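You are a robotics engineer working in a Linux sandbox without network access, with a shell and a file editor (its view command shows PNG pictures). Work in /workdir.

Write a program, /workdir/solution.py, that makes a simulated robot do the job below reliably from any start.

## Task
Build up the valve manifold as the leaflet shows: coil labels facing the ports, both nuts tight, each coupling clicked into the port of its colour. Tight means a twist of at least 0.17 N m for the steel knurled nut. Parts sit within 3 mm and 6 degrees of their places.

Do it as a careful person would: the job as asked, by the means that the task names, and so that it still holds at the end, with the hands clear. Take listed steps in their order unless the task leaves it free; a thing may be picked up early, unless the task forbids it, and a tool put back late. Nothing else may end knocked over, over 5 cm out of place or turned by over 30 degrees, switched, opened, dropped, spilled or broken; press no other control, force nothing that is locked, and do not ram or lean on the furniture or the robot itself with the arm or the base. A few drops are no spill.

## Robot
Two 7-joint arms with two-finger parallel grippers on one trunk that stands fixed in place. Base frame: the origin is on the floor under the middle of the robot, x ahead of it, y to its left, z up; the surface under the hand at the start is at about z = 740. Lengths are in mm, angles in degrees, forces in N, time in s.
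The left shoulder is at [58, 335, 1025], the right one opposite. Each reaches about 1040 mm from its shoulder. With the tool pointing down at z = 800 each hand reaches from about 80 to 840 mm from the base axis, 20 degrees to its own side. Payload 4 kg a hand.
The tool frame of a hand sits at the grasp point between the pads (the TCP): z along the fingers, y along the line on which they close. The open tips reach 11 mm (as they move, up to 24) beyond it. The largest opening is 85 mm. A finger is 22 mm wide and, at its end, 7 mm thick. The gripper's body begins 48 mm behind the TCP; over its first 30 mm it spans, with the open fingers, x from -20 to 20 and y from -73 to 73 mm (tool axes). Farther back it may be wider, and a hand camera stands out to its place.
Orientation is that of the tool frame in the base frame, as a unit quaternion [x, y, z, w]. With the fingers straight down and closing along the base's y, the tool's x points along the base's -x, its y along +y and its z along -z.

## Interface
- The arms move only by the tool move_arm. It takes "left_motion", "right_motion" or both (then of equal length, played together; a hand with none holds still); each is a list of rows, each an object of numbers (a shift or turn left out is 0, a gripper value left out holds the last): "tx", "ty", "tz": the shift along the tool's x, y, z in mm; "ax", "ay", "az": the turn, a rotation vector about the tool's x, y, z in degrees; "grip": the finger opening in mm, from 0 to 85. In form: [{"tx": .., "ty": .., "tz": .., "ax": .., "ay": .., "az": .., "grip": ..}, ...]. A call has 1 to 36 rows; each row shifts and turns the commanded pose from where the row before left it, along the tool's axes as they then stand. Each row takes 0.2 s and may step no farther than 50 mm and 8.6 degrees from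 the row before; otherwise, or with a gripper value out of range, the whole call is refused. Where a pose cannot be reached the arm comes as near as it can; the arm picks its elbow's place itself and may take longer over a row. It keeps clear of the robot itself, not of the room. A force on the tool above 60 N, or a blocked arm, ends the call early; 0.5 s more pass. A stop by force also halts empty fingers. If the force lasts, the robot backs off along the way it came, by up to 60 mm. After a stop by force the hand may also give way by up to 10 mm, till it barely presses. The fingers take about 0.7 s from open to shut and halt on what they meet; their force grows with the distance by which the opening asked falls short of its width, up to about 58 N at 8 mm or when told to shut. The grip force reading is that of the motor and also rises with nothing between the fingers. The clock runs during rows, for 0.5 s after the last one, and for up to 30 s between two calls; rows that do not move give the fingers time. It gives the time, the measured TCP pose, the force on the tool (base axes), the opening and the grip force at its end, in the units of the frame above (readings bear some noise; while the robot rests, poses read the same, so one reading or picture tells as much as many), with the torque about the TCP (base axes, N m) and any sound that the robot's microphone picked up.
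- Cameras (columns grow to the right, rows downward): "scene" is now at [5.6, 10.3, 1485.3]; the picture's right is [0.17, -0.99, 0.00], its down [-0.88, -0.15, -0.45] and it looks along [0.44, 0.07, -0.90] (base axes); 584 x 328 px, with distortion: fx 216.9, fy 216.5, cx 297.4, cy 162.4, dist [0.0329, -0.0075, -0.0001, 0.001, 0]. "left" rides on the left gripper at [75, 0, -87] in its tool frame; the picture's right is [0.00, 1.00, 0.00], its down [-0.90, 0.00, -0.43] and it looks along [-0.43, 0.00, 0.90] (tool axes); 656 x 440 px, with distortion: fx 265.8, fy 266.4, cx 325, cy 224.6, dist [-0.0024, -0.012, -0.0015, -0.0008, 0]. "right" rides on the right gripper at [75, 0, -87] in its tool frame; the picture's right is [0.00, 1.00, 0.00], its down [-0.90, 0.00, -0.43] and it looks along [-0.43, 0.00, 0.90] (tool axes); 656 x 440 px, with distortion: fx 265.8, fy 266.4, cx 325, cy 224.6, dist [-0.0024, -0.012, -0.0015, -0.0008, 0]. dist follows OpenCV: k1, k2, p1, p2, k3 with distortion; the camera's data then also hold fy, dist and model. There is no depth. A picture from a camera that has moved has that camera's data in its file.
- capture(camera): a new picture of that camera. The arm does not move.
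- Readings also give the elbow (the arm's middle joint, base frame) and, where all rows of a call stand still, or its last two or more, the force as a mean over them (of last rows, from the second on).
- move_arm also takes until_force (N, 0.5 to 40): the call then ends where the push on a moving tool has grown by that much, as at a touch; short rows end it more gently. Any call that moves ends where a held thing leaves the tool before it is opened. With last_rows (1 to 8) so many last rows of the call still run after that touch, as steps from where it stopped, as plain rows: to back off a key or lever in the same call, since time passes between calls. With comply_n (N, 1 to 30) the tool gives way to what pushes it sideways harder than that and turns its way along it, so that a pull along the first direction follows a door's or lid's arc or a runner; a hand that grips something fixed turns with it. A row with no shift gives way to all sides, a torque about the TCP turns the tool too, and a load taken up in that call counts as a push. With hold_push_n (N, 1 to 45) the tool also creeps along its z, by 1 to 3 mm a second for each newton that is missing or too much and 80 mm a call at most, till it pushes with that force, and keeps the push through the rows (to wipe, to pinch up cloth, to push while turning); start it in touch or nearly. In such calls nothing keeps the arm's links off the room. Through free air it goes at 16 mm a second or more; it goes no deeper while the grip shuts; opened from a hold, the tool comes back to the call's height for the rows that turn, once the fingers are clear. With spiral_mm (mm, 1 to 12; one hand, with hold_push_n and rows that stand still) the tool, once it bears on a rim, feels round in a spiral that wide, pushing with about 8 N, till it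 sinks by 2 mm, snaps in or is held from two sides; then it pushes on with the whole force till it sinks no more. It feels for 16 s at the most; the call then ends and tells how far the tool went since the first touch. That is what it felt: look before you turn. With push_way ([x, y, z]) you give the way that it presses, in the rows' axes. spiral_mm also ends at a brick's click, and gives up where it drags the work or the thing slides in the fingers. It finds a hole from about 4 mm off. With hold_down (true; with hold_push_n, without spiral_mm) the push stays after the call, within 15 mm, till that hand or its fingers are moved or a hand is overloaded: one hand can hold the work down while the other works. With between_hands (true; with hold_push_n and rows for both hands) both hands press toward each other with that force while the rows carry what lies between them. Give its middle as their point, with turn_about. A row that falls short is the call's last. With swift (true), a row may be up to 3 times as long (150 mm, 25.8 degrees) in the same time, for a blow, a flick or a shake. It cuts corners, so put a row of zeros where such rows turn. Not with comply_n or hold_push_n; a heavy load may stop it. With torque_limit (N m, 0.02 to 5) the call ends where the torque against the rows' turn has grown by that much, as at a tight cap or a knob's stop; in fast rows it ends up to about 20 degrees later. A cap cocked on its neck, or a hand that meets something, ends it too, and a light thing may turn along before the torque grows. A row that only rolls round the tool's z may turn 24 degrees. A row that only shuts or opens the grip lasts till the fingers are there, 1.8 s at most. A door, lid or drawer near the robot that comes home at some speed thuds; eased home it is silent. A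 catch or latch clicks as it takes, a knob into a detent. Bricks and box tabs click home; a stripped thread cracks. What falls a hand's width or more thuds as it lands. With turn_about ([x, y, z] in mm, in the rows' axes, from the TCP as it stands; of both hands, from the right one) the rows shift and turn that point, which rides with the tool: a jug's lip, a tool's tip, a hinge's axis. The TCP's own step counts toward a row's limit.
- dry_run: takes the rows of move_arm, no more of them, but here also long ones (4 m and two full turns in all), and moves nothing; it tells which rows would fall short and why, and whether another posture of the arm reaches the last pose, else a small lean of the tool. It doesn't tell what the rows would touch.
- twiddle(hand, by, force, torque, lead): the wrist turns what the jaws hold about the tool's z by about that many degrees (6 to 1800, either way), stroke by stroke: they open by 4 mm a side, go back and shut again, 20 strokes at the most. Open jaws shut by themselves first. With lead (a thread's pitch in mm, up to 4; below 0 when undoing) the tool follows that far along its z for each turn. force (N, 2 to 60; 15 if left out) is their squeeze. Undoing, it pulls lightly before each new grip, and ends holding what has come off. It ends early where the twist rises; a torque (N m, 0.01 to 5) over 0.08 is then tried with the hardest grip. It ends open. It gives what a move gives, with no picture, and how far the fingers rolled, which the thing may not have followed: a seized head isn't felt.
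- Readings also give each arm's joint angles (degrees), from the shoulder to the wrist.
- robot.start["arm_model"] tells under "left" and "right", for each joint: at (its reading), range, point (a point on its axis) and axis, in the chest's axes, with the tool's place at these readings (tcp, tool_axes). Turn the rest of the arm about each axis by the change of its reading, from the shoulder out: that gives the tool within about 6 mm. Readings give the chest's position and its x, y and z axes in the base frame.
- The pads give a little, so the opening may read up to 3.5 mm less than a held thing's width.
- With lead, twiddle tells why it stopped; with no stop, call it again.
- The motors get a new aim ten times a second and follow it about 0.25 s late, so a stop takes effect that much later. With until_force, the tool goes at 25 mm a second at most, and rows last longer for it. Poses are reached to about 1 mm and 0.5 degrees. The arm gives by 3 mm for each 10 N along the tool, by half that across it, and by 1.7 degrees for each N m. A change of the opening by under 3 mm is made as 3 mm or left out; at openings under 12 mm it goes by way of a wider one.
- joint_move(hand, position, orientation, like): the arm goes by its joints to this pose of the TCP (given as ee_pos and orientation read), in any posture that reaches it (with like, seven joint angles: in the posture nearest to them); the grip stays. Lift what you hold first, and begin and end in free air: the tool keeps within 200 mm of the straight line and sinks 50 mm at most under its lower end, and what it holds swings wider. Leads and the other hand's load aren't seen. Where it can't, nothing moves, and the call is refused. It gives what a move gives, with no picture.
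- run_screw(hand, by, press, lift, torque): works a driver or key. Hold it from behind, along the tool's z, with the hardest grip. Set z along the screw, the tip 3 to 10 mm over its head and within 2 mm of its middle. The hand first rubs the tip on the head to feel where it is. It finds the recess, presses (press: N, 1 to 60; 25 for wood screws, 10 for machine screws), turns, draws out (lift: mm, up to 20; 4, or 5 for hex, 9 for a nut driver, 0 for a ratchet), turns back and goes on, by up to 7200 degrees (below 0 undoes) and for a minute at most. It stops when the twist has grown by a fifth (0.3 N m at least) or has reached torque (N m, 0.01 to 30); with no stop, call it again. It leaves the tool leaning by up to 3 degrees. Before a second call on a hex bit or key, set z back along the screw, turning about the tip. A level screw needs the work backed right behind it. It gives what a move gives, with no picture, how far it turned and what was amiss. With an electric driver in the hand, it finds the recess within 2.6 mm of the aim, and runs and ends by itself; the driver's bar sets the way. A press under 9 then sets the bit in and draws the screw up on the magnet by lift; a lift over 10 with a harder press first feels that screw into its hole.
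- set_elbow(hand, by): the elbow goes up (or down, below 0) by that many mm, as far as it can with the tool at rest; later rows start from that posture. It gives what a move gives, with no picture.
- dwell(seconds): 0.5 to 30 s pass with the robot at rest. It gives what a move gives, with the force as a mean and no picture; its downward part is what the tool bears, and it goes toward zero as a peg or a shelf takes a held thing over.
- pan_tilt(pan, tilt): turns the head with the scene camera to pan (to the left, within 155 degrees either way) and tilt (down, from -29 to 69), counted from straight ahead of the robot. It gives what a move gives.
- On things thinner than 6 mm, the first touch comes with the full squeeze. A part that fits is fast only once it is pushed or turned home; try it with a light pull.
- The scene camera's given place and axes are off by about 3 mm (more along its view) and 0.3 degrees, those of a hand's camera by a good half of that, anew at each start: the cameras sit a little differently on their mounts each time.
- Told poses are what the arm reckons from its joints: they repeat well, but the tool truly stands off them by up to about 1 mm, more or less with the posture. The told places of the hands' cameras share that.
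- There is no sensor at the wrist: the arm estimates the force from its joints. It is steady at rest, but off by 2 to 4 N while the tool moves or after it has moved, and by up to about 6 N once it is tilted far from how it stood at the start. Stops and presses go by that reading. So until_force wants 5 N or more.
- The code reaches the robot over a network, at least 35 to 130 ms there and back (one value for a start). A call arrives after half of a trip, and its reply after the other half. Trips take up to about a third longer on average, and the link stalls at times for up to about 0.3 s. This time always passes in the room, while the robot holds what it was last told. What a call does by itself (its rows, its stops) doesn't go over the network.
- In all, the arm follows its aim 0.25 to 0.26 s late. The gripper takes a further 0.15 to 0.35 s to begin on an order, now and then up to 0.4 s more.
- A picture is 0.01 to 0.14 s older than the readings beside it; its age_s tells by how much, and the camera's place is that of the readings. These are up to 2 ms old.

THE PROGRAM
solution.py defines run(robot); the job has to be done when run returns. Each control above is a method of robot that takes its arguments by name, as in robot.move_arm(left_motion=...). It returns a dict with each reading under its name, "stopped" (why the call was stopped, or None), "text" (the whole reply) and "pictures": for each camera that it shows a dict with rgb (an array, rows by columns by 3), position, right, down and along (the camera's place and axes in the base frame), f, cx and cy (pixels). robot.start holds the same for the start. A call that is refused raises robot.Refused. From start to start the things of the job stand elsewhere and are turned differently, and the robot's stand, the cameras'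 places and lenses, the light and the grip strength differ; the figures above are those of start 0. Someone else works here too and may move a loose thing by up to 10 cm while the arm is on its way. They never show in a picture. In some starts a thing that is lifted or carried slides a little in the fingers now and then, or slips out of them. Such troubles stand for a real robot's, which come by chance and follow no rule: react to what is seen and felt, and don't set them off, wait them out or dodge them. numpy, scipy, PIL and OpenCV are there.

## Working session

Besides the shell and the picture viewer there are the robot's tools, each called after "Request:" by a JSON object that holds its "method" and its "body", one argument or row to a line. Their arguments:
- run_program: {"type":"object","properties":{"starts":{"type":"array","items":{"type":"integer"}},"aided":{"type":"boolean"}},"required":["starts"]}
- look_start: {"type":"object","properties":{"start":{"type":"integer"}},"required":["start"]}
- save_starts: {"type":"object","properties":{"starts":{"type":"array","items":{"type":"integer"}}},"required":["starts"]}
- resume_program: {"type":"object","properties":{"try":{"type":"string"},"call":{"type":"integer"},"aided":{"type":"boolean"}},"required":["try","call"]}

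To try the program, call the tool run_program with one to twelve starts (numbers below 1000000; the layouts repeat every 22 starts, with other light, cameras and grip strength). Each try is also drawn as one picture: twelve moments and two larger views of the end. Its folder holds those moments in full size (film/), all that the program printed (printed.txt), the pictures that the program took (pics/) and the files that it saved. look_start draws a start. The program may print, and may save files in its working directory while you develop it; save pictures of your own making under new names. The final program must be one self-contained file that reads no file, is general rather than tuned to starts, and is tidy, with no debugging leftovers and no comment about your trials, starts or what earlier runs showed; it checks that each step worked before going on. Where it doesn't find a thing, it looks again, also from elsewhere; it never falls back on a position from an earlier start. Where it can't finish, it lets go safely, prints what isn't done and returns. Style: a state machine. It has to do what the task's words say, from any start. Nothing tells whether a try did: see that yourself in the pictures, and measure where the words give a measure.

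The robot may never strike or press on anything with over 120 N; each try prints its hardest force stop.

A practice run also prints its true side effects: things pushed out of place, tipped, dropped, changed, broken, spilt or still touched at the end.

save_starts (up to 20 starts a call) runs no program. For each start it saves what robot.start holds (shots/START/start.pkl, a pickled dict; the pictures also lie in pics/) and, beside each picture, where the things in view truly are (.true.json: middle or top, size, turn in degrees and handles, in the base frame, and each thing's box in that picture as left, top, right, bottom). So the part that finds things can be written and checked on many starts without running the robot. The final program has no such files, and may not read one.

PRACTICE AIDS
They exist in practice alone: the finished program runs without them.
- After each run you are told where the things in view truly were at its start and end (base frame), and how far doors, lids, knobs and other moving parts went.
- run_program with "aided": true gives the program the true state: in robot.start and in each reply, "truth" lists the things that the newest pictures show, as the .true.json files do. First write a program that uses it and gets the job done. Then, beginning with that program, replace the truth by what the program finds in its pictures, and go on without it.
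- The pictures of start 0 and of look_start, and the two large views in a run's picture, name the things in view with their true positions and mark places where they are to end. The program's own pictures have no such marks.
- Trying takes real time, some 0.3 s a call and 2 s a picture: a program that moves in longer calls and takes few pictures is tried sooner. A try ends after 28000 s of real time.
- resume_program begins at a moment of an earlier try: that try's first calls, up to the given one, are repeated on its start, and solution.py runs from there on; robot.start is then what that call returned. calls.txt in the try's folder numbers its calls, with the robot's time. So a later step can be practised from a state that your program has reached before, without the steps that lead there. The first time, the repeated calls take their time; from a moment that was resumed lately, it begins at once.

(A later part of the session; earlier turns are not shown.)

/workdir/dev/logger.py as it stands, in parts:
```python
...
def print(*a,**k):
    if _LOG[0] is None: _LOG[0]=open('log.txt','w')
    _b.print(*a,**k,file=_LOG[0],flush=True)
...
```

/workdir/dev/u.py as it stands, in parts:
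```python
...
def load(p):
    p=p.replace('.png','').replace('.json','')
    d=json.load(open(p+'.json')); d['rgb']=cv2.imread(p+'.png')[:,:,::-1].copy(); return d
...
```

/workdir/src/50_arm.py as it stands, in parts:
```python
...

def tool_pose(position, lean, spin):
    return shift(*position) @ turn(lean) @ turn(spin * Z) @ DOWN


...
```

Request:
{"method": "run_program", "body": {
  "starts": [400,401,402,403,404,405,406,407,408,409,410]
}}

```text
start 400: the program ran to its end; ended at 1907 s after 1140 calls; force stops 0; side effects: none; picture: runs/032_start400/film.png
truly, at the start (base frame, mm): valve plunger middle [399.0, 75.0, 758.0], turned -153.0 degrees; brass core tube middle [664.0, -59.0, 765.0], turned 48.0 degrees; black solenoid coil middle [657.0, -387.0, 758.0], turned 118.0 degrees; valve plunger middle [676.0, -264.0, 758.0], turned -19.0 degrees; brass core tube middle [473.0, -162.0, 765.0], turned 158.0 degrees; black solenoid coil middle [777.0, -440.0, 758.0], turned -15.0 degrees; valve plunger middle [525.0, 160.0, 758.0], turned 131.0 degrees; brass core tube middle [623.0, 199.0, 765.0], turned -32.0 degrees; black solenoid coil middle [413.0, -288.0, 758.0], turned 13.0 degrees; red clamp bar middle [710.0, -230.0, 746.0], turned -90.0 degrees; blue outlet coupling middle [479.0, -277.0, 748.0], turned -62.0 degrees; red outlet coupling middle [519.0, -137.0, 748.0], turned 69.0 degrees; green outlet coupling middle [419.0, -101.0, 748.0], turned -180.0 degrees; steel knurled nut middle [655.0, -508.0, 748.0], turned 158.0 degrees; steel knurled nut middle [724.0, -370.0, 748.0], turned 79.0 degrees; valve parts holder middle [555.0, 45.0, 749.0], turned -90.0 degrees
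truly, at the end (base frame, mm): black solenoid coil middle [623.0, -156.0, 788.0], turned -90.0 degrees; brass core tube middle [617.0, -156.0, 790.0], turned 159.0 degrees; black solenoid coil middle [624.0, -264.0, 788.0], turned -90.0 degrees; black solenoid coil middle [623.0, -210.0, 788.0], turned -90.0 degrees; red clamp bar middle [617.0, -209.0, 812.0], turned -90.0 degrees; blue outlet coupling middle [479.0, -277.0, 748.0], turned -62.0 degrees; red outlet coupling middle [519.0, -137.0, 748.0], turned 69.0 degrees; green outlet coupling middle [419.0, -101.0, 748.0], turned -180.0 degrees; steel knurled nut middle [598.0, -306.0, 782.0], turned -165.0 degrees; steel knurled nut middle [617.0, -112.0, 827.0], turned -68.0 degrees; valve parts holder middle [555.0, 45.0, 749.0], turned -90.0 degrees
Hitch: the right hand was stopped: stopped in row 6 (right hand): the held thing left the tool; the commanded pose is now the measured one
Hitch: the right hand was stopped: stopped in row 8 (right hand): the held thing left the tool; the commanded pose is now the measured one
Hitch: the nut has slid in the fingers
Hitch: the nut does not sit in its place
Hitch: the fingers met something over the nut
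Hitch: the fingers missed the nut
Hitch: no nut is found within reach
Hitch: no nut is found within reach
Hitch: no nut is found within reach
Hitch: no nut is found within reach
Hitch: no nut is found within reach
Hitch: no nut is found within reach
Hitch: no nut is found within reach
Hitch: no nut is found within reach
Not done: fit nut
Not done: tighten nut
Not done: tighten nut
Not done: tighten nut
Not done: fit green coupling
Not done: click in green coupling
Not done: fit red coupling
Not done: click in red coupling
Not done: fit blue coupling
Not done: click in blue coupling
Not done: check the assembly

start 401: the program ran to its end; ended at 1244 s after 539 calls; force stops 0; side effects: none; picture: runs/032_start401/film.png
truly, at the start (base frame, mm): valve plunger middle [726.0, 112.0, 758.0], turned -44.0 degrees; brass core tube middle [539.0, -117.0, 765.0], turned -99.0 degrees; black solenoid coil middle [666.0, -313.0, 758.0], turned -56.0 degrees; valve plunger middle [496.0, -55.0, 758.0], turned 10.0 degrees; brass core tube middle [547.0, -52.0, 765.0], turned 98.0 degrees; black solenoid coil middle [623.0, -441.0, 758.0], turned 81.0 degrees; valve plunger middle [678.0, 322.0, 758.0], turned 124.0 degrees; brass core tube middle [463.0, 113.0, 765.0], turned 119.0 degrees; black solenoid coil middle [462.0, -187.0, 758.0], turned -84.0 degrees; red clamp bar middle [775.0, -166.0, 746.0], turned 90.0 degrees; blue outlet coupling middle [456.0, 39.0, 748.0], turned -165.0 degrees; red outlet coupling middle [810.0, 251.0, 748.0], turned -82.0 degrees; green outlet coupling middle [543.0, 23.0, 748.0], turned 30.0 degrees; steel knurled nut middle [796.0, -329.0, 748.0], turned 174.0 degrees; steel knurled nut middle [575.0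, -277.0, 748.0], turned -17.0 degrees; valve parts holder middle [605.0, 145.0, 749.0], turned -90.0 degrees
truly, at the end (base frame, mm): brass core tube middle [667.0, -164.0, 790.0], turned -99.0 degrees; black solenoid coil middle [674.0, -110.0, 788.0], turned -90.0 degrees; brass core tube middle [667.0, -56.0, 790.0], turned 83.0 degrees; black solenoid coil middle [673.0, -164.0, 788.0], turned -90.0 degrees; brass core tube middle [667.0, -110.0, 790.0], turned 88.0 degrees; black solenoid coil middle [673.0, -56.0, 788.0], turned -90.0 degrees; red clamp bar middle [668.0, -110.0, 812.0], turned 90.0 degrees; blue outlet coupling middle [623.0, -56.0, 781.0], turned 15.0 degrees; red outlet coupling middle [624.0, -110.0, 781.0], turned -169.0 degrees; green outlet coupling middle [623.0, -164.0, 781.0], turned 180.0 degrees; steel knurled nut middle [667.0, -208.0, 826.0], turned 149.0 degrees; steel knurled nut middle [667.0, -12.0, 826.0], turned 27.0 degrees; valve parts holder middle [605.0, 145.0, 749.0], turned -90.0 degrees
Hitch: the blue coupling is not where it was
The manifold is built up.

start 402: the program ran to its end; ended at 1409 s after 577 calls; force stops 0; side effects: none; picture: runs/032_start402/film.png
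truly, at the start (base frame, mm): valve plunger middle [544.0, -38.0, 758.0], turned -55.0 degrees; brass core tube middle [714.0, 10.0, 765.0], turned 127.0 degrees; black solenoid coil middle [719.0, -442.0, 758.0], turned -170.0 degrees; valve plunger middle [510.0, 35.0, 758.0], turned 67.0 degrees; brass core tube middle [349.0, 162.0, 765.0], turned -162.0 degrees; black solenoid coil middle [420.0, -384.0, 758.0], turned 169.0 degrees; valve plunger middle [649.0, 82.0, 758.0], turned -23.0 degrees; brass core tube middle [705.0, -157.0, 765.0], turned 152.0 degrees; black solenoid coil middle [674.0, -286.0, 758.0], turned 52.0 degrees; red clamp bar middle [415.0, -67.0, 746.0], turned 106.0 degrees; blue outlet coupling middle [715.0, 158.0, 748.0], turned 66.0 degrees; red outlet coupling middle [664.0, -105.0, 748.0], turned -37.0 degrees; green outlet coupling middle [663.0, -45.0, 748.0], turned -111.0 degrees; steel knurled nut middle [557.0, -327.0, 748.0], turned -175.0 degrees; steel knurled nut middle [381.0, -233.0, 748.0], turned 129.0 degrees; valve parts holder middle [555.0, 145.0, 749.0], turned -90.0 degrees
truly, at the end (base frame, mm): black solenoid coil middle [623.0, -56.0, 788.0], turned -90.0 degrees; black solenoid coil middle [624.0, -164.0, 788.0], turned -90.0 degrees; black solenoid coil middle [624.0, -110.0, 788.0], turned -90.0 degrees; red clamp bar middle [618.0, -110.0, 812.0], turned 90.0 degrees; blue outlet coupling middle [573.0, -56.0, 781.0], turned 180.0 degrees; red outlet coupling middle [573.0, -110.0, 781.0], turned -102.0 degrees; green outlet coupling middle [573.0, -164.0, 781.0], turned -101.0 degrees; steel knurled nut middle [617.0, -12.0, 827.0], turned -173.0 degrees; steel knurled nut middle [617.0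, -208.0, 826.0], turned 51.0 degrees; valve parts holder middle [555.0, 145.0, 749.0], turned -90.0 degrees
The manifold is built up.

start 403: the program ran to its end; ended at 1267 s after 550 calls; force stops 0; side effects: none; picture: runs/032_start403/film.png
truly, at the start (base frame, mm): valve plunger middle [512.0, 35.0, 758.0], turned -49.0 degrees; brass core tube middle [761.0, 38.0, 765.0], turned -21.0 degrees; black solenoid coil middle [568.0, -419.0, 758.0], turned -88.0 degrees; valve plunger middle [823.0, 96.0, 758.0], turned 111.0 degrees; brass core tube middle [412.0, -121.0, 765.0], turned 149.0 degrees; black solenoid coil middle [512.0, -224.0, 758.0], turned -98.0 degrees; valve plunger middle [482.0, -143.0, 758.0], turned 86.0 degrees; brass core tube middle [578.0, 193.0, 765.0], turned 70.0 degrees; black solenoid coil middle [688.0, -543.0, 758.0], turned 72.0 degrees; red clamp bar middle [736.0, -228.0, 746.0], turned 88.0 degrees; blue outlet coupling middle [693.0, 31.0, 748.0], turned -112.0 degrees; red outlet coupling middle [685.0, -36.0, 748.0], turned 50.0 degrees; green outlet coupling middle [514.0, -64.0, 748.0], turned -139.0 degrees; steel knurled nut middle [598.0, -369.0, 748.0], turned -160.0 degrees; steel knurled nut middle [690.0, -462.0, 748.0], turned -58.0 degrees; valve parts holder middle [605.0, 45.0, 749.0], turned -90.0 degrees
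truly, at the end (base frame, mm): brass core tube middle [667.0, -210.0, 790.0], turned -51.0 degrees; black solenoid coil middle [674.0, -156.0, 788.0], turned -90.0 degrees; brass core tube middle [667.0, -156.0, 790.0], turned 122.0 degrees; black solenoid coil middle [673.0, -210.0, 788.0], turned -90.0 degrees; brass core tube middle [666.0, -264.0, 790.0], turned -20.0 degrees; black solenoid coil middle [673.0, -264.0, 788.0], turned -90.0 degrees; red clamp bar middle [667.0, -210.0, 812.0], turned 90.0 degrees; blue outlet coupling middle [623.0, -156.0, 781.0], turned 179.0 degrees; red outlet coupling middle [623.0, -210.0, 781.0], turned -101.0 degrees; green outlet coupling middle [623.0, -264.0, 781.0], turned 180.0 degrees; steel knurled nut middle [667.0, -308.0, 826.0], turned 134.0 degrees; steel knurled nut middle [667.0, -112.0, 827.0], turned 1.0 degrees; valve parts holder middle [605.0, 45.0, 749.0], turned -90.0 degrees
The manifold is built up.

start 404: the program ran to its end; ended at 1682 s after 773 calls; force stops 0; side effects: none; picture: runs/032_start404/film.png
truly, at the start (base frame, mm): valve plunger middle [434.0, 35.0, 758.0], turned 26.0 degrees; brass core tube middle [636.0, 191.0, 765.0], turned -40.0 degrees; black solenoid coil middle [386.0, -61.0, 758.0], turned 24.0 degrees; valve plunger middle [767.0, 57.0, 758.0], turned -144.0 degrees; brass core tube middle [444.0, -42.0, 765.0], turned 51.0 degrees; black solenoid coil middle [748.0, -393.0, 758.0], turned 21.0 degrees; valve plunger middle [622.0, 320.0, 758.0], turned 79.0 degrees; brass core tube middle [751.0, 157.0, 765.0], turned 154.0 degrees; black solenoid coil middle [593.0, -294.0, 758.0], turned 10.0 degrees; red clamp bar middle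 [719.0, -118.0, 746.0], turned 91.0 degrees; blue outlet coupling middle [396.0, 223.0, 748.0], turned -171.0 degrees; red outlet coupling middle [437.0, 302.0, 748.0], turned -29.0 degrees; green outlet coupling middle [507.0, 53.0, 748.0], turned -140.0 degrees; steel knurled nut middle [673.0, -166.0, 748.0], turned -11.0 degrees; steel knurled nut middle [675.0, 51.0, 748.0], turned -165.0 degrees; valve parts holder middle [555.0, 195.0, 749.0], turned -90.0 degrees
truly, at the end (base frame, mm): brass core tube middle [617.0, -6.0, 790.0], turned -66.0 degrees; black solenoid coil middle [623.0, -6.0, 788.0], turned -90.0 degrees; brass core tube middle [617.0, -60.0, 790.0], turned 66.0 degrees; black solenoid coil middle [623.0, -60.0, 788.0], turned -90.0 degrees; brass core tube middle [617.0, -114.0, 790.0], turned 139.0 degrees; black solenoid coil middle [623.0, -114.0, 788.0], turned -90.0 degrees; red clamp bar middle [617.0, -61.0, 812.0], turned 90.0 degrees; blue outlet coupling middle [574.0, -6.0, 781.0], turned -180.0 degrees; red outlet coupling middle [573.0, -61.0, 781.0], turned 102.0 degrees; green outlet coupling middle [573.0, -114.0, 781.0], turned -101.0 degrees; steel knurled nut middle [617.0, -158.0, 826.0], turned -140.0 degrees; steel knurled nut middle [617.0, 38.0, 827.0], turned -165.0 degrees; valve parts holder middle [555.0, 195.0, 749.0], turned -90.0 degrees
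Hitch: the left hand was stopped: stopped in row 5 (left hand): the held thing left the tool; the commanded pose is now the measured one
Hitch: the right hand was stopped: stopped in row 6 (right hand): the held thing left the tool; the commanded pose is now the measured one
Hitch: the left hand was stopped: stopped in row 6 (left hand): the held thing left the tool; the commanded pose is now the measured one
The manifold is built up.

start 405: the program ran to its end; ended at 1480 s after 641 calls; force stops 0; side effects: none; picture: runs/032_start405/film.png
truly, at the start (base frame, mm): valve plunger middle [469.0, -30.0, 758.0], turned 131.0 degrees; brass core tube middle [455.0, -75.0, 765.0], turned 155.0 degrees; black solenoid coil middle [400.0, -423.0, 758.0], turned 5.0 degrees; valve plunger middle [723.0, -74.0, 758.0], turned 31.0 degrees; brass core tube middle [534.0, -189.0, 765.0], turned 103.0 degrees; black solenoid coil middle [490.0, -251.0, 758.0], turned 158.0 degrees; valve plunger middle [383.0, 59.0, 758.0], turned 178.0 degrees; brass core tube middle [580.0, 161.0, 765.0], turned -20.0 degrees; black solenoid coil middle [700.0, -299.0, 758.0], turned -133.0 degrees; red clamp bar middle [844.0, 47.0, 746.0], turned -39.0 degrees; blue outlet coupling middle [672.0, -123.0, 748.0], turned 89.0 degrees; red outlet coupling middle [394.0, -2.0, 748.0], turned -115.0 degrees; green outlet coupling middle [706.0, 8.0, 748.0], turned 106.0 degrees; steel knurled nut middle [780.0, -179.0, 748.0], turned -46.0 degrees; steel knurled nut middle [497.0, -449.0, 748.0], turned -42.0 degrees; valve parts holder middle [555.0, 45.0, 749.0], turned -90.0 degrees
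truly, at the end (base frame, mm): black solenoid coil middle [625.0, -264.0, 788.0], turned -90.0 degrees; black solenoid coil middle [623.0, -156.0, 788.0], turned -90.0 degrees; black solenoid coil middle [624.0, -210.0, 788.0], turned -90.0 degrees; red clamp bar middle [618.0, -211.0, 812.0], turned -90.0 degrees; blue outlet coupling middle [573.0, -156.0, 781.0], turned 100.0 degrees; red outlet coupling middle [573.0, -210.0, 781.0], turned -179.0 degrees; green outlet coupling middle [573.0, -264.0, 781.0], turned 165.0 degrees; steel knurled nut middle [617.0, -112.0, 827.0], turned 19.0 degrees; steel knurled nut middle [617.0, -308.0, 826.0], turned 5.0 degrees; valve parts holder middle [555.0, 45.0, 749.0], turned -90.0 degrees
Hitch: the right hand was stopped: stopped in row 6 (right hand): the held thing left the tool; the commanded pose is now the measured one
Hitch: the right hand was stopped: stopped in row 5 (right hand): the held thing left the tool; the commanded pose is now the measured one
The manifold is built up.

start 406: the program ran to its end; ended at 1508 s after 628 calls; force stops 0; side effects: none; picture: runs/032_start406/film.png
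truly, at the start (base frame, mm): valve plunger middle [757.0, 50.0, 758.0], turned -167.0 degrees; brass core tube middle [469.0, -23.0, 765.0], turned 28.0 degrees; black solenoid coil middle [411.0, -185.0, 758.0], turned 99.0 degrees; valve plunger middle [763.0, -50.0, 758.0], turned -72.0 degrees; brass core tube middle [463.0, -249.0, 765.0], turned -167.0 degrees; black solenoid coil middle [397.0, -251.0, 758.0], turned 53.0 degrees; valve plunger middle [741.0, -150.0, 758.0], turned -160.0 degrees; brass core tube middle [480.0, -152.0, 765.0], turned -28.0 degrees; black solenoid coil middle [508.0, -365.0, 758.0], turned -15.0 degrees; red clamp bar middle [721.0, -299.0, 746.0], turned -84.0 degrees; blue outlet coupling middle [721.0, -51.0, 748.0], turned 96.0 degrees; red outlet coupling middle [672.0, -252.0, 748.0], turned -88.0 degrees; green outlet coupling middle [531.0, -185.0, 748.0], turned -116.0 degrees; steel knurled nut middle [594.0, -384.0, 748.0], turned 69.0 degrees; steel knurled nut middle [424.0, -431.0, 748.0], turned -100.0 degrees; valve parts holder middle [555.0, 45.0, 749.0], turned -90.0 degrees
truly, at the end (base frame, mm): black solenoid coil middle [623.0, -210.0, 788.0], turned -90.0 degrees; black solenoid coil middle [623.0, -264.0, 788.0], turned -90.0 degrees; black solenoid coil middle [624.0, -156.0, 788.0], turned -90.0 degrees; red clamp bar middle [617.0, -210.0, 812.0], turned -90.0 degrees; blue outlet coupling middle [573.0, -156.0, 781.0], turned 35.0 degrees; red outlet coupling middle [573.0, -210.0, 781.0], turned 169.0 degrees; green outlet coupling middle [573.0, -264.0, 782.0], turned 126.0 degrees; steel knurled nut middle [617.0, -112.0, 827.0], turned 82.0 degrees; steel knurled nut middle [617.0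, -308.0, 826.0], turned -144.0 degrees; valve parts holder middle [555.0, 45.0, 749.0], turned -90.0 degrees
Hitch: joint_move was refused: it found no way there; nothing moved
The manifold is built up.

start 407: the program ran to its end; ended at 1588 s after 707 calls; force stops 0; side effects: none; picture: runs/032_start407/film.png
truly, at the start (base frame, mm): valve plunger middle [471.0, -107.0, 758.0], turned -92.0 degrees; brass core tube middle [698.0, 214.0, 765.0], turned -119.0 degrees; black solenoid coil middle [435.0, -183.0, 758.0], turned 84.0 degrees; valve plunger middle [529.0, -110.0, 745.0], turned 80.0 degrees; brass core tube middle [695.0, 102.0, 765.0], turned -172.0 degrees; black solenoid coil middle [755.0, -468.0, 758.0], turned 16.0 degrees; brass core tube middle [752.0, -89.0, 765.0], turned 4.0 degrees; black solenoid coil middle [440.0, -265.0, 758.0], turned 89.0 degrees; red clamp bar middle [683.0, -206.0, 746.0], turned -93.0 degrees; blue outlet coupling middle [486.0, -45.0, 748.0], turned -164.0 degrees; red outlet coupling middle [466.0, 115.0, 748.0], turned 96.0 degrees; green outlet coupling middle [653.0, 166.0, 748.0], turned 75.0 degrees; steel knurled nut middle [768.0, -35.0, 748.0], turned 25.0 degrees; steel knurled nut middle [614.0, -394.0, 748.0], turned -47.0 degrees; valve parts holder middle [555.0, 95.0, 749.0], turned -90.0 degrees
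truly, at the end (base frame, mm): brass core tube middle [617.0, -160.0, 790.0], turned -179.0 degrees; black solenoid coil middle [624.0, -214.0, 788.0], turned -90.0 degrees; brass core tube middle [617.0, -213.0, 790.0], turned 67.0 degrees; black solenoid coil middle [624.0, -105.0, 788.0], turned -90.0 degrees; brass core tube middle [617.0, -106.0, 790.0], turned 4.0 degrees; black solenoid coil middle [623.0, -160.0, 788.0], turned -90.0 degrees; red clamp bar middle [617.0, -160.0, 812.0], turned -90.0 degrees; blue outlet coupling middle [572.0, -106.0, 781.0], turned -173.0 degrees; red outlet coupling middle [573.0, -160.0, 781.0], turned 179.0 degrees; green outlet coupling middle [573.0, -214.0, 781.0], turned 122.0 degrees; steel knurled nut middle [617.0, -258.0, 826.0], turned -10.0 degrees; steel knurled nut middle [617.0, -62.0, 826.0], turned -48.0 degrees; valve parts holder middle [555.0, 95.0, 749.0], turned -90.0 degrees
Hitch: the green coupling is not where it was
Hitch: the right hand was stopped: stopped in row 6 (right hand): the held thing left the tool; the commanded pose is now the measured one
The manifold is built up.

start 408: the program ran to its end; ended at 1529 s after 685 calls; force stops 0; side effects: none; picture: runs/032_start408/film.png
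truly, at the start (base frame, mm): valve plunger middle [688.0, 46.0, 758.0], turned -21.0 degrees; brass core tube middle [768.0, -142.0, 765.0], turned 89.0 degrees; black solenoid coil middle [592.0, -499.0, 758.0], turned 20.0 degrees; valve plunger middle [559.0, -131.0, 758.0], turned 116.0 degrees; brass core tube middle [507.0, -30.0, 765.0], turned 56.0 degrees; black solenoid coil middle [397.0, -481.0, 758.0], turned -58.0 degrees; valve plunger middle [685.0, 11.0, 758.0], turned -84.0 degrees; brass core tube middle [822.0, 125.0, 765.0], turned 160.0 degrees; black solenoid coil middle [526.0, -249.0, 758.0], turned -32.0 degrees; red clamp bar middle [431.0, -132.0, 746.0], turned 147.0 degrees; blue outlet coupling middle [781.0, -28.0, 748.0], turned -103.0 degrees; red outlet coupling middle [752.0, 122.0, 748.0], turned 136.0 degrees; green outlet coupling middle [831.0, 42.0, 748.0], turned 77.0 degrees; steel knurled nut middle [695.0, -379.0, 748.0], turned -11.0 degrees; steel knurled nut middle [741.0, -189.0, 748.0], turned 106.0 degrees; valve parts holder middle [605.0, 45.0, 749.0], turned -90.0 degrees
truly, at the end (base frame, mm): brass core tube middle [668.0, -210.0, 790.0], turned 90.0 degrees; black solenoid coil middle [674.0, -264.0, 788.0], turned -90.0 degrees; black solenoid coil middle [673.0, -156.0, 788.0], turned -90.0 degrees; black solenoid coil middle [674.0, -210.0, 788.0], turned -90.0 degrees; red clamp bar middle [667.0, -210.0, 812.0], turned 90.0 degrees; blue outlet coupling middle [623.0, -156.0, 781.0], turned 168.0 degrees; red outlet coupling middle [623.0, -210.0, 781.0], turned 173.0 degrees; green outlet coupling middle [624.0, -264.0, 781.0], turned 146.0 degrees; steel knurled nut middle [667.0, -112.0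, 826.0], turned -25.0 degrees; steel knurled nut middle [667.0, -308.0, 826.0], turned -17.0 degrees; valve parts holder middle [605.0, 45.0, 749.0], turned -90.0 degrees
Hitch: the right hand was stopped: stopped in row 6 (right hand): the held thing left the tool; the commanded pose is now the measured one
Hitch: the coil is not where it was
The manifold is built up.

start 409: the program ran to its end; ended at 2132 s after 1337 calls; force stops 0; side effects: none; picture: runs/032_start409/film.png
truly, at the start (base frame, mm): valve plunger middle [679.0, -174.0, 758.0], turned 169.0 degrees; brass core tube middle [633.0, 17.0, 765.0], turned -88.0 degrees; black solenoid coil middle [590.0, -455.0, 758.0], turned 74.0 degrees; valve plunger middle [488.0, -199.0, 758.0], turned -142.0 degrees; brass core tube middle [640.0, 66.0, 765.0], turned 157.0 degrees; black solenoid coil middle [399.0, -255.0, 758.0], turned 137.0 degrees; valve plunger middle [526.0, -117.0, 758.0], turned 91.0 degrees; brass core tube middle [515.0, -149.0, 765.0], turned -179.0 degrees; black solenoid coil middle [767.0, -425.0, 758.0], turned 2.0 degrees; red clamp bar middle [728.0, -166.0, 746.0], turned -86.0 degrees; blue outlet coupling middle [468.0, -142.0, 748.0], turned 96.0 degrees; red outlet coupling middle [502.0, -292.0, 748.0], turned -49.0 degrees; green outlet coupling middle [791.0, 8.0, 748.0], turned 50.0 degrees; steel knurled nut middle [638.0, -529.0, 748.0], turned -125.0 degrees; steel knurled nut middle [576.0, -387.0, 748.0], turned -39.0 degrees; valve parts holder middle [555.0, 45.0, 749.0], turned -90.0 degrees
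truly, at the end (base frame, mm): brass core tube middle [617.0, -156.0, 790.0], turned -88.0 degrees; black solenoid coil middle [623.0, -210.0, 788.0], turned -90.0 degrees; black solenoid coil middle [624.0, -265.0, 788.0], turned -90.0 degrees; black solenoid coil middle [623.0, -155.0, 788.0], turned -90.0 degrees; red clamp bar middle [617.0, -210.0, 812.0], turned -90.0 degrees; blue outlet coupling middle [468.0, -142.0, 748.0], turned 96.0 degrees; red outlet coupling middle [502.0, -292.0, 748.0], turned -49.0 degrees; green outlet coupling middle [862.0, -18.0, 748.0], turned -29.0 degrees; steel knurled nut middle [617.0, -112.0, 827.0], turned 74.0 degrees; valve parts holder middle [555.0, 45.0, 749.0], turned -90.0 degrees
Hitch: the clamp bar is not where it was
Hitch: the right hand was stopped: stopped in row 1 (right hand): the held thing left the tool; the commanded pose is now the measured one
Hitch: the nut does not sit in its place
Hitch: the nut does not sit in its place
Hitch: no nut is found within reach
Hitch: no nut is found within reach
Hitch: no nut is found within reach
Hitch: no nut is found within reach
Hitch: no nut is found within reach
Hitch: no nut is found within reach
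Hitch: no nut is found within reach
Hitch: no nut is found within reach
Not done: fit nut
Not done: tighten nut
Not done: tighten nut
Not done: tighten nut
Not done: fit green coupling
Not done: click in green coupling
Not done: fit red coupling
Not done: click in red coupling
Not done: fit blue coupling
Not done: click in blue coupling
Not done: check the assembly

start 410: the program ran to its end; ended at 1498 s after 635 calls; force stops 0; side effects: none; picture: runs/032_start410/film.png
truly, at the start (base frame, mm): valve plunger middle [545.0, 148.0, 758.0], turned 36.0 degrees; brass core tube middle [786.0, 49.0, 765.0], turned 6.0 degrees; black solenoid coil middle [720.0, -486.0, 758.0], turned -17.0 degrees; valve plunger middle [513.0, 156.0, 758.0], turned -112.0 degrees; brass core tube middle [508.0, -268.0, 765.0], turned -166.0 degrees; black solenoid coil middle [659.0, -608.0, 758.0], turned 6.0 degrees; valve plunger middle [769.0, -118.0, 758.0], turned 107.0 degrees; brass core tube middle [707.0, 9.0, 765.0], turned 118.0 degrees; black solenoid coil middle [585.0, -417.0, 758.0], turned -134.0 degrees; red clamp bar middle [724.0, -318.0, 746.0], turned -135.0 degrees; blue outlet coupling middle [598.0, 157.0, 748.0], turned 137.0 degrees; red outlet coupling middle [652.0, -88.0, 748.0], turned -26.0 degrees; green outlet coupling middle [710.0, -106.0, 748.0], turned 65.0 degrees; steel knurled nut middle [439.0, -123.0, 748.0], turned -132.0 degrees; steel knurled nut middle [595.0, -514.0, 748.0], turned 41.0 degrees; valve parts holder middle [555.0, 45.0, 749.0], turned -90.0 degrees
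truly, at the end (base frame, mm): black solenoid coil middle [624.0, -210.0, 788.0], turned -91.0 degrees; black solenoid coil middle [623.0, -264.0, 788.0], turned -90.0 degrees; brass core tube middle [617.0, -210.0, 790.0], turned 119.0 degrees; black solenoid coil middle [624.0, -156.0, 788.0], turned -90.0 degrees; red clamp bar middle [618.0, -211.0, 812.0], turned -90.0 degrees; blue outlet coupling middle [573.0, -156.0, 781.0], turned -33.0 degrees; red outlet coupling middle [574.0, -210.0, 781.0], turned 180.0 degrees; green outlet coupling middle [573.0, -264.0, 781.0], turned 34.0 degrees; steel knurled nut middle [617.0, -308.0, 826.0], turned 110.0 degrees; steel knurled nut middle [617.0, -112.0, 827.0], turned 150.0 degrees; valve parts holder middle [555.0, 45.0, 749.0], turned -90.0 degrees
Hitch: the coil is not where it was
The manifold is built up.
```

```bash
cd /workdir; ls runs/032_start409 runs/032_start409/pics | head -20; ls runs/032_start409/pics | wc -l; grep -n "twiddle" runs/032_start409/calls.txt | cut -c1-150; sed -n 1,3p runs/032_start409/calls.txt | cut -c1-250; grep -n "twiddle" runs/032_start400/calls.txt | cut -c1-150
```

```text
runs/032_start409:
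calls.txt
film
film.png
pics
printed.txt
solution.py

runs/032_start409/pics:
000_left.json
000_left.png
000_right.json
000_right.png
000_scene.json
000_scene.png
004_left.json
004_left.png
006_left.json
006_left.png
009_left.json
1100
294:294 533.1 s twiddle
297:297 582.1 s twiddle
300:300 640.0 s twiddle
303:303 661.0 s twiddle
1 6.4 s move_arm
2 8.6 s move_arm
3 8.6 s capture
380:380 723.6 s twiddle
383:383 771.9 s twiddle
386:386 829.2 s twiddle
389:389 850.2 s twiddle
```

View /workdir/runs/032_start409/film.png

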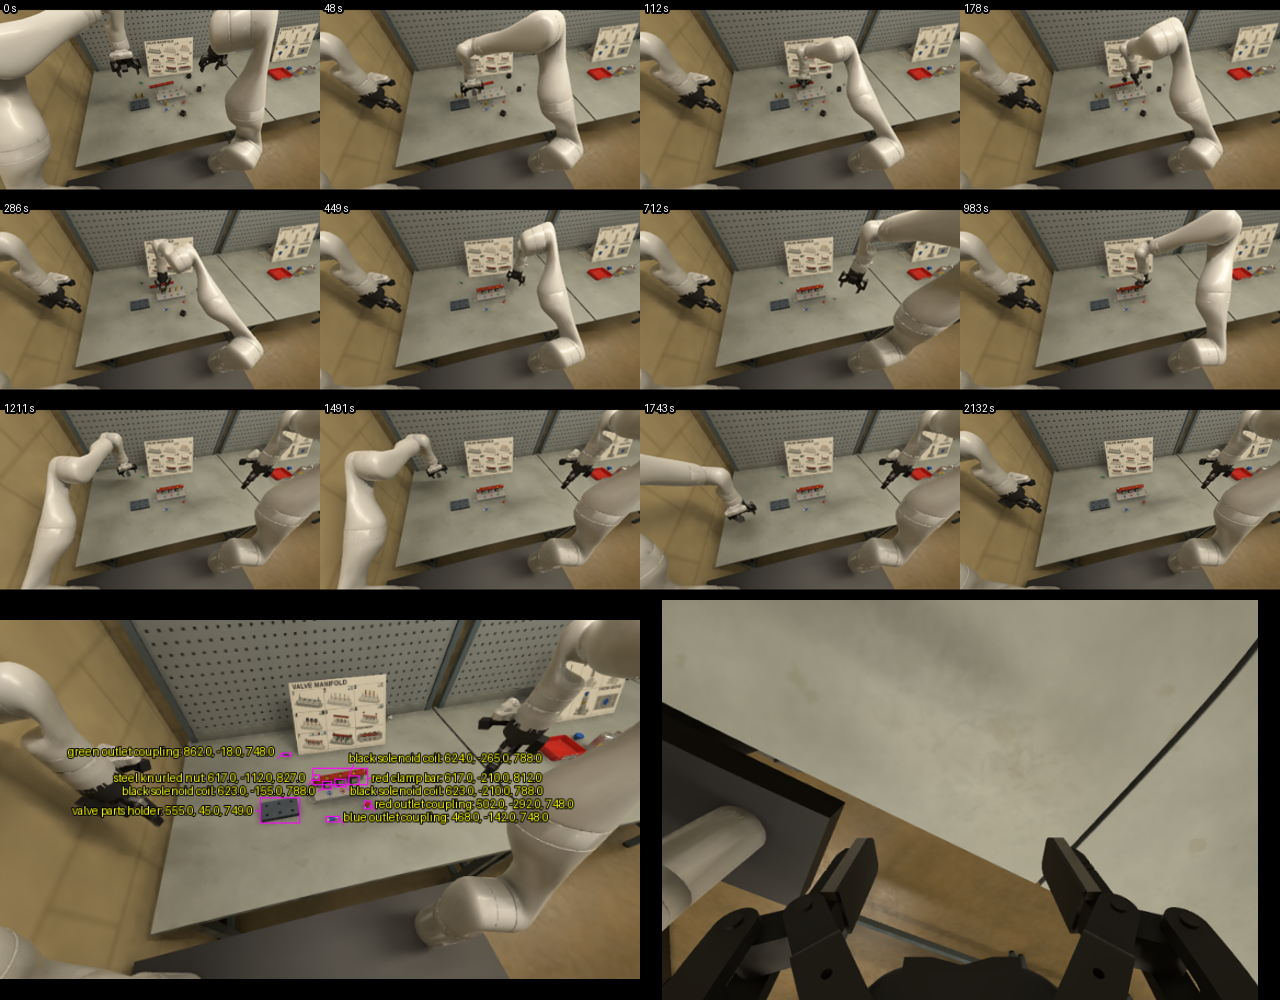

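```bash
cd /workdir && cat > dev/lp.py <<'EOF'
# list pictures of a try between two calls, with the tool position; optionally montage some: lp.py RUN a b [n1,n2,..]
import sys,glob,json,os,numpy as np
from PIL import Image,ImageDraw
run,a,b=sys.argv[1],int(sys.argv[2]),int(sys.argv[3])
fs=sorted(glob.glob(f'runs/{run}/pics/*.json'),key=lambda f:int(os.path.basename(f).split('_')[0]))
fs=[f for f in fs if a<=int(os.path.basename(f).split('_')[0])<=b and 'true' not in f and 'scene' not in f]
if len(sys.argv)<5:
    o=[]
    for f in fs:
        j=json.load(open(f)); p,d,al=(np.array(j[k]) for k in('position','down','along'))
        x=-0.9*d-0.43*al; z=-0.43*d+0.9*al; t=p-75*x+87*z
        o.append(f"{os.path.basename(f)[:-5].replace('_right','r').replace('_left','l')}({t[0]:.0f},{t[1]:.0f},{t[2]:.0f})")
    print(*o)
else:
    ns=[int(n) for n in sys.argv[4].split(',')]; fs=[f for f in fs if int(os.path.basename(f).split('_')[0]) in ns]
    W,H=436,330; cols=3; im=Image.new('RGB',(W*cols,H*((len(fs)+cols-1)//cols)))
    for i,f in enumerate(fs):
        p=Image.open(f[:-5]+'.png').crop((328-145,110,328+145,330)).resize((W,H),Image.LANCZOS); ImageDraw.Draw(p).text((3,3),os.path.basename(f)[:-5],fill=(255,255,0)); im.paste(p,(W*(i%cols),H*(i//cols)))
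    im.save('view/lp.png')
EOF
python3 dev/lp.py 032_start409 300 520; cat runs/032_start409/pics/004_left.json | head -c 600
```

```text
301r(617,-234,895) 304r(635,-418,807) 306r(673,-458,807) 308r(568,-563,808) 310r(529,-524,807) 312r(640,-529,828) 314r(639,-528,792) 316r(639,-528,767) 320r(616,-111,911) 328r(618,-112,911) 330r(618,-112,915) 347r(618,-112,910) 349r(636,-341,865) 351r(686,-390,806) 354r(580,-496,807) 356r(541,-458,807) 358r(577,-386,827) 360r(577,-386,792) 362r(576,-386,767) 368r(524,-346,880) 370r(614,-316,881) 372r(669,-395,882) 374r(612,-471,880) 376r(522,-442,881) 378r(450,-420,846) 380r(410,-381,846) 385r(531,-314,838) 387r(517,-276,847) 389r(531,-344,834) 393r(621,-387,807) 395r(515,-493,807) 397r(477,-455,807) 399r(514,-388,830) 401r(513,-387,795) 404r(513,-388,770) 408r(620,-311,914) 415r(620,-312,912) 417r(580,-377,901) 419r(619,-416,901) 421r(725,-309,901) 423r(686,-271,902) 425r(654,-236,881) 427r(564,-266,881) 429r(564,-362,880) 431r(652,-392,880) 433r(709,-313,881) 438r(545,-171,831) 440r(547,-139,849) 443r(476,-93,849) 445r(497,-41,849) 448l(421,287,881) 450l(306,285,880) 452l(307,125,881) 454l(422,128,880) 456l(537,130,881) 458l(651,130,881) 460l(731,142,880) 462l(729,290,879) 465l(651,286,881) 467l(536,286,880) 470r(414,-649,881) 472r(531,-648,881) 474r(646,-647,880) 476r(729,-633,879) 478r(728,-484,879) 480r(650,-493,881) 482r(533,-493,880) 484r(417,-494,881) 486r(301,-495,881) 488r(296,-650,881) 490r(306,-337,881) 492r(421,-337,880) 494r(536,-337,880) 496r(651,-337,880) 498r(730,-337,879) 500r(731,-189,878) 502r(652,-181,881) 504r(538,-180,880) 506r(422,-179,880) 509r(308,-175,880) 511r(307,-19,881) 513r(423,-22,880) 515r(538,-23,880) 517r(653,-25,880) 519r(734,-41,879)
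{"position": [443.2, 106.0, 985.9], "right": [-0.0557, 0.9985, 0.0014], "down": [0.9026, 0.0498, 0.4277], "along": [0.427, 0.0251, -0.9039], "f": 265.8, "cx": 325.0, "cy": 224.6, "fy": 266.4, "dist": [-0.0024, -0.012, -0.0015, -0.0008, 0], "model": "radial", "age_s": 0.017}
```

```bash
cd /workdir && python3 dev/lp.py 032_start409 300 520 393,401,404,408,415,417,419,421,423
```

```text
(no output)
```

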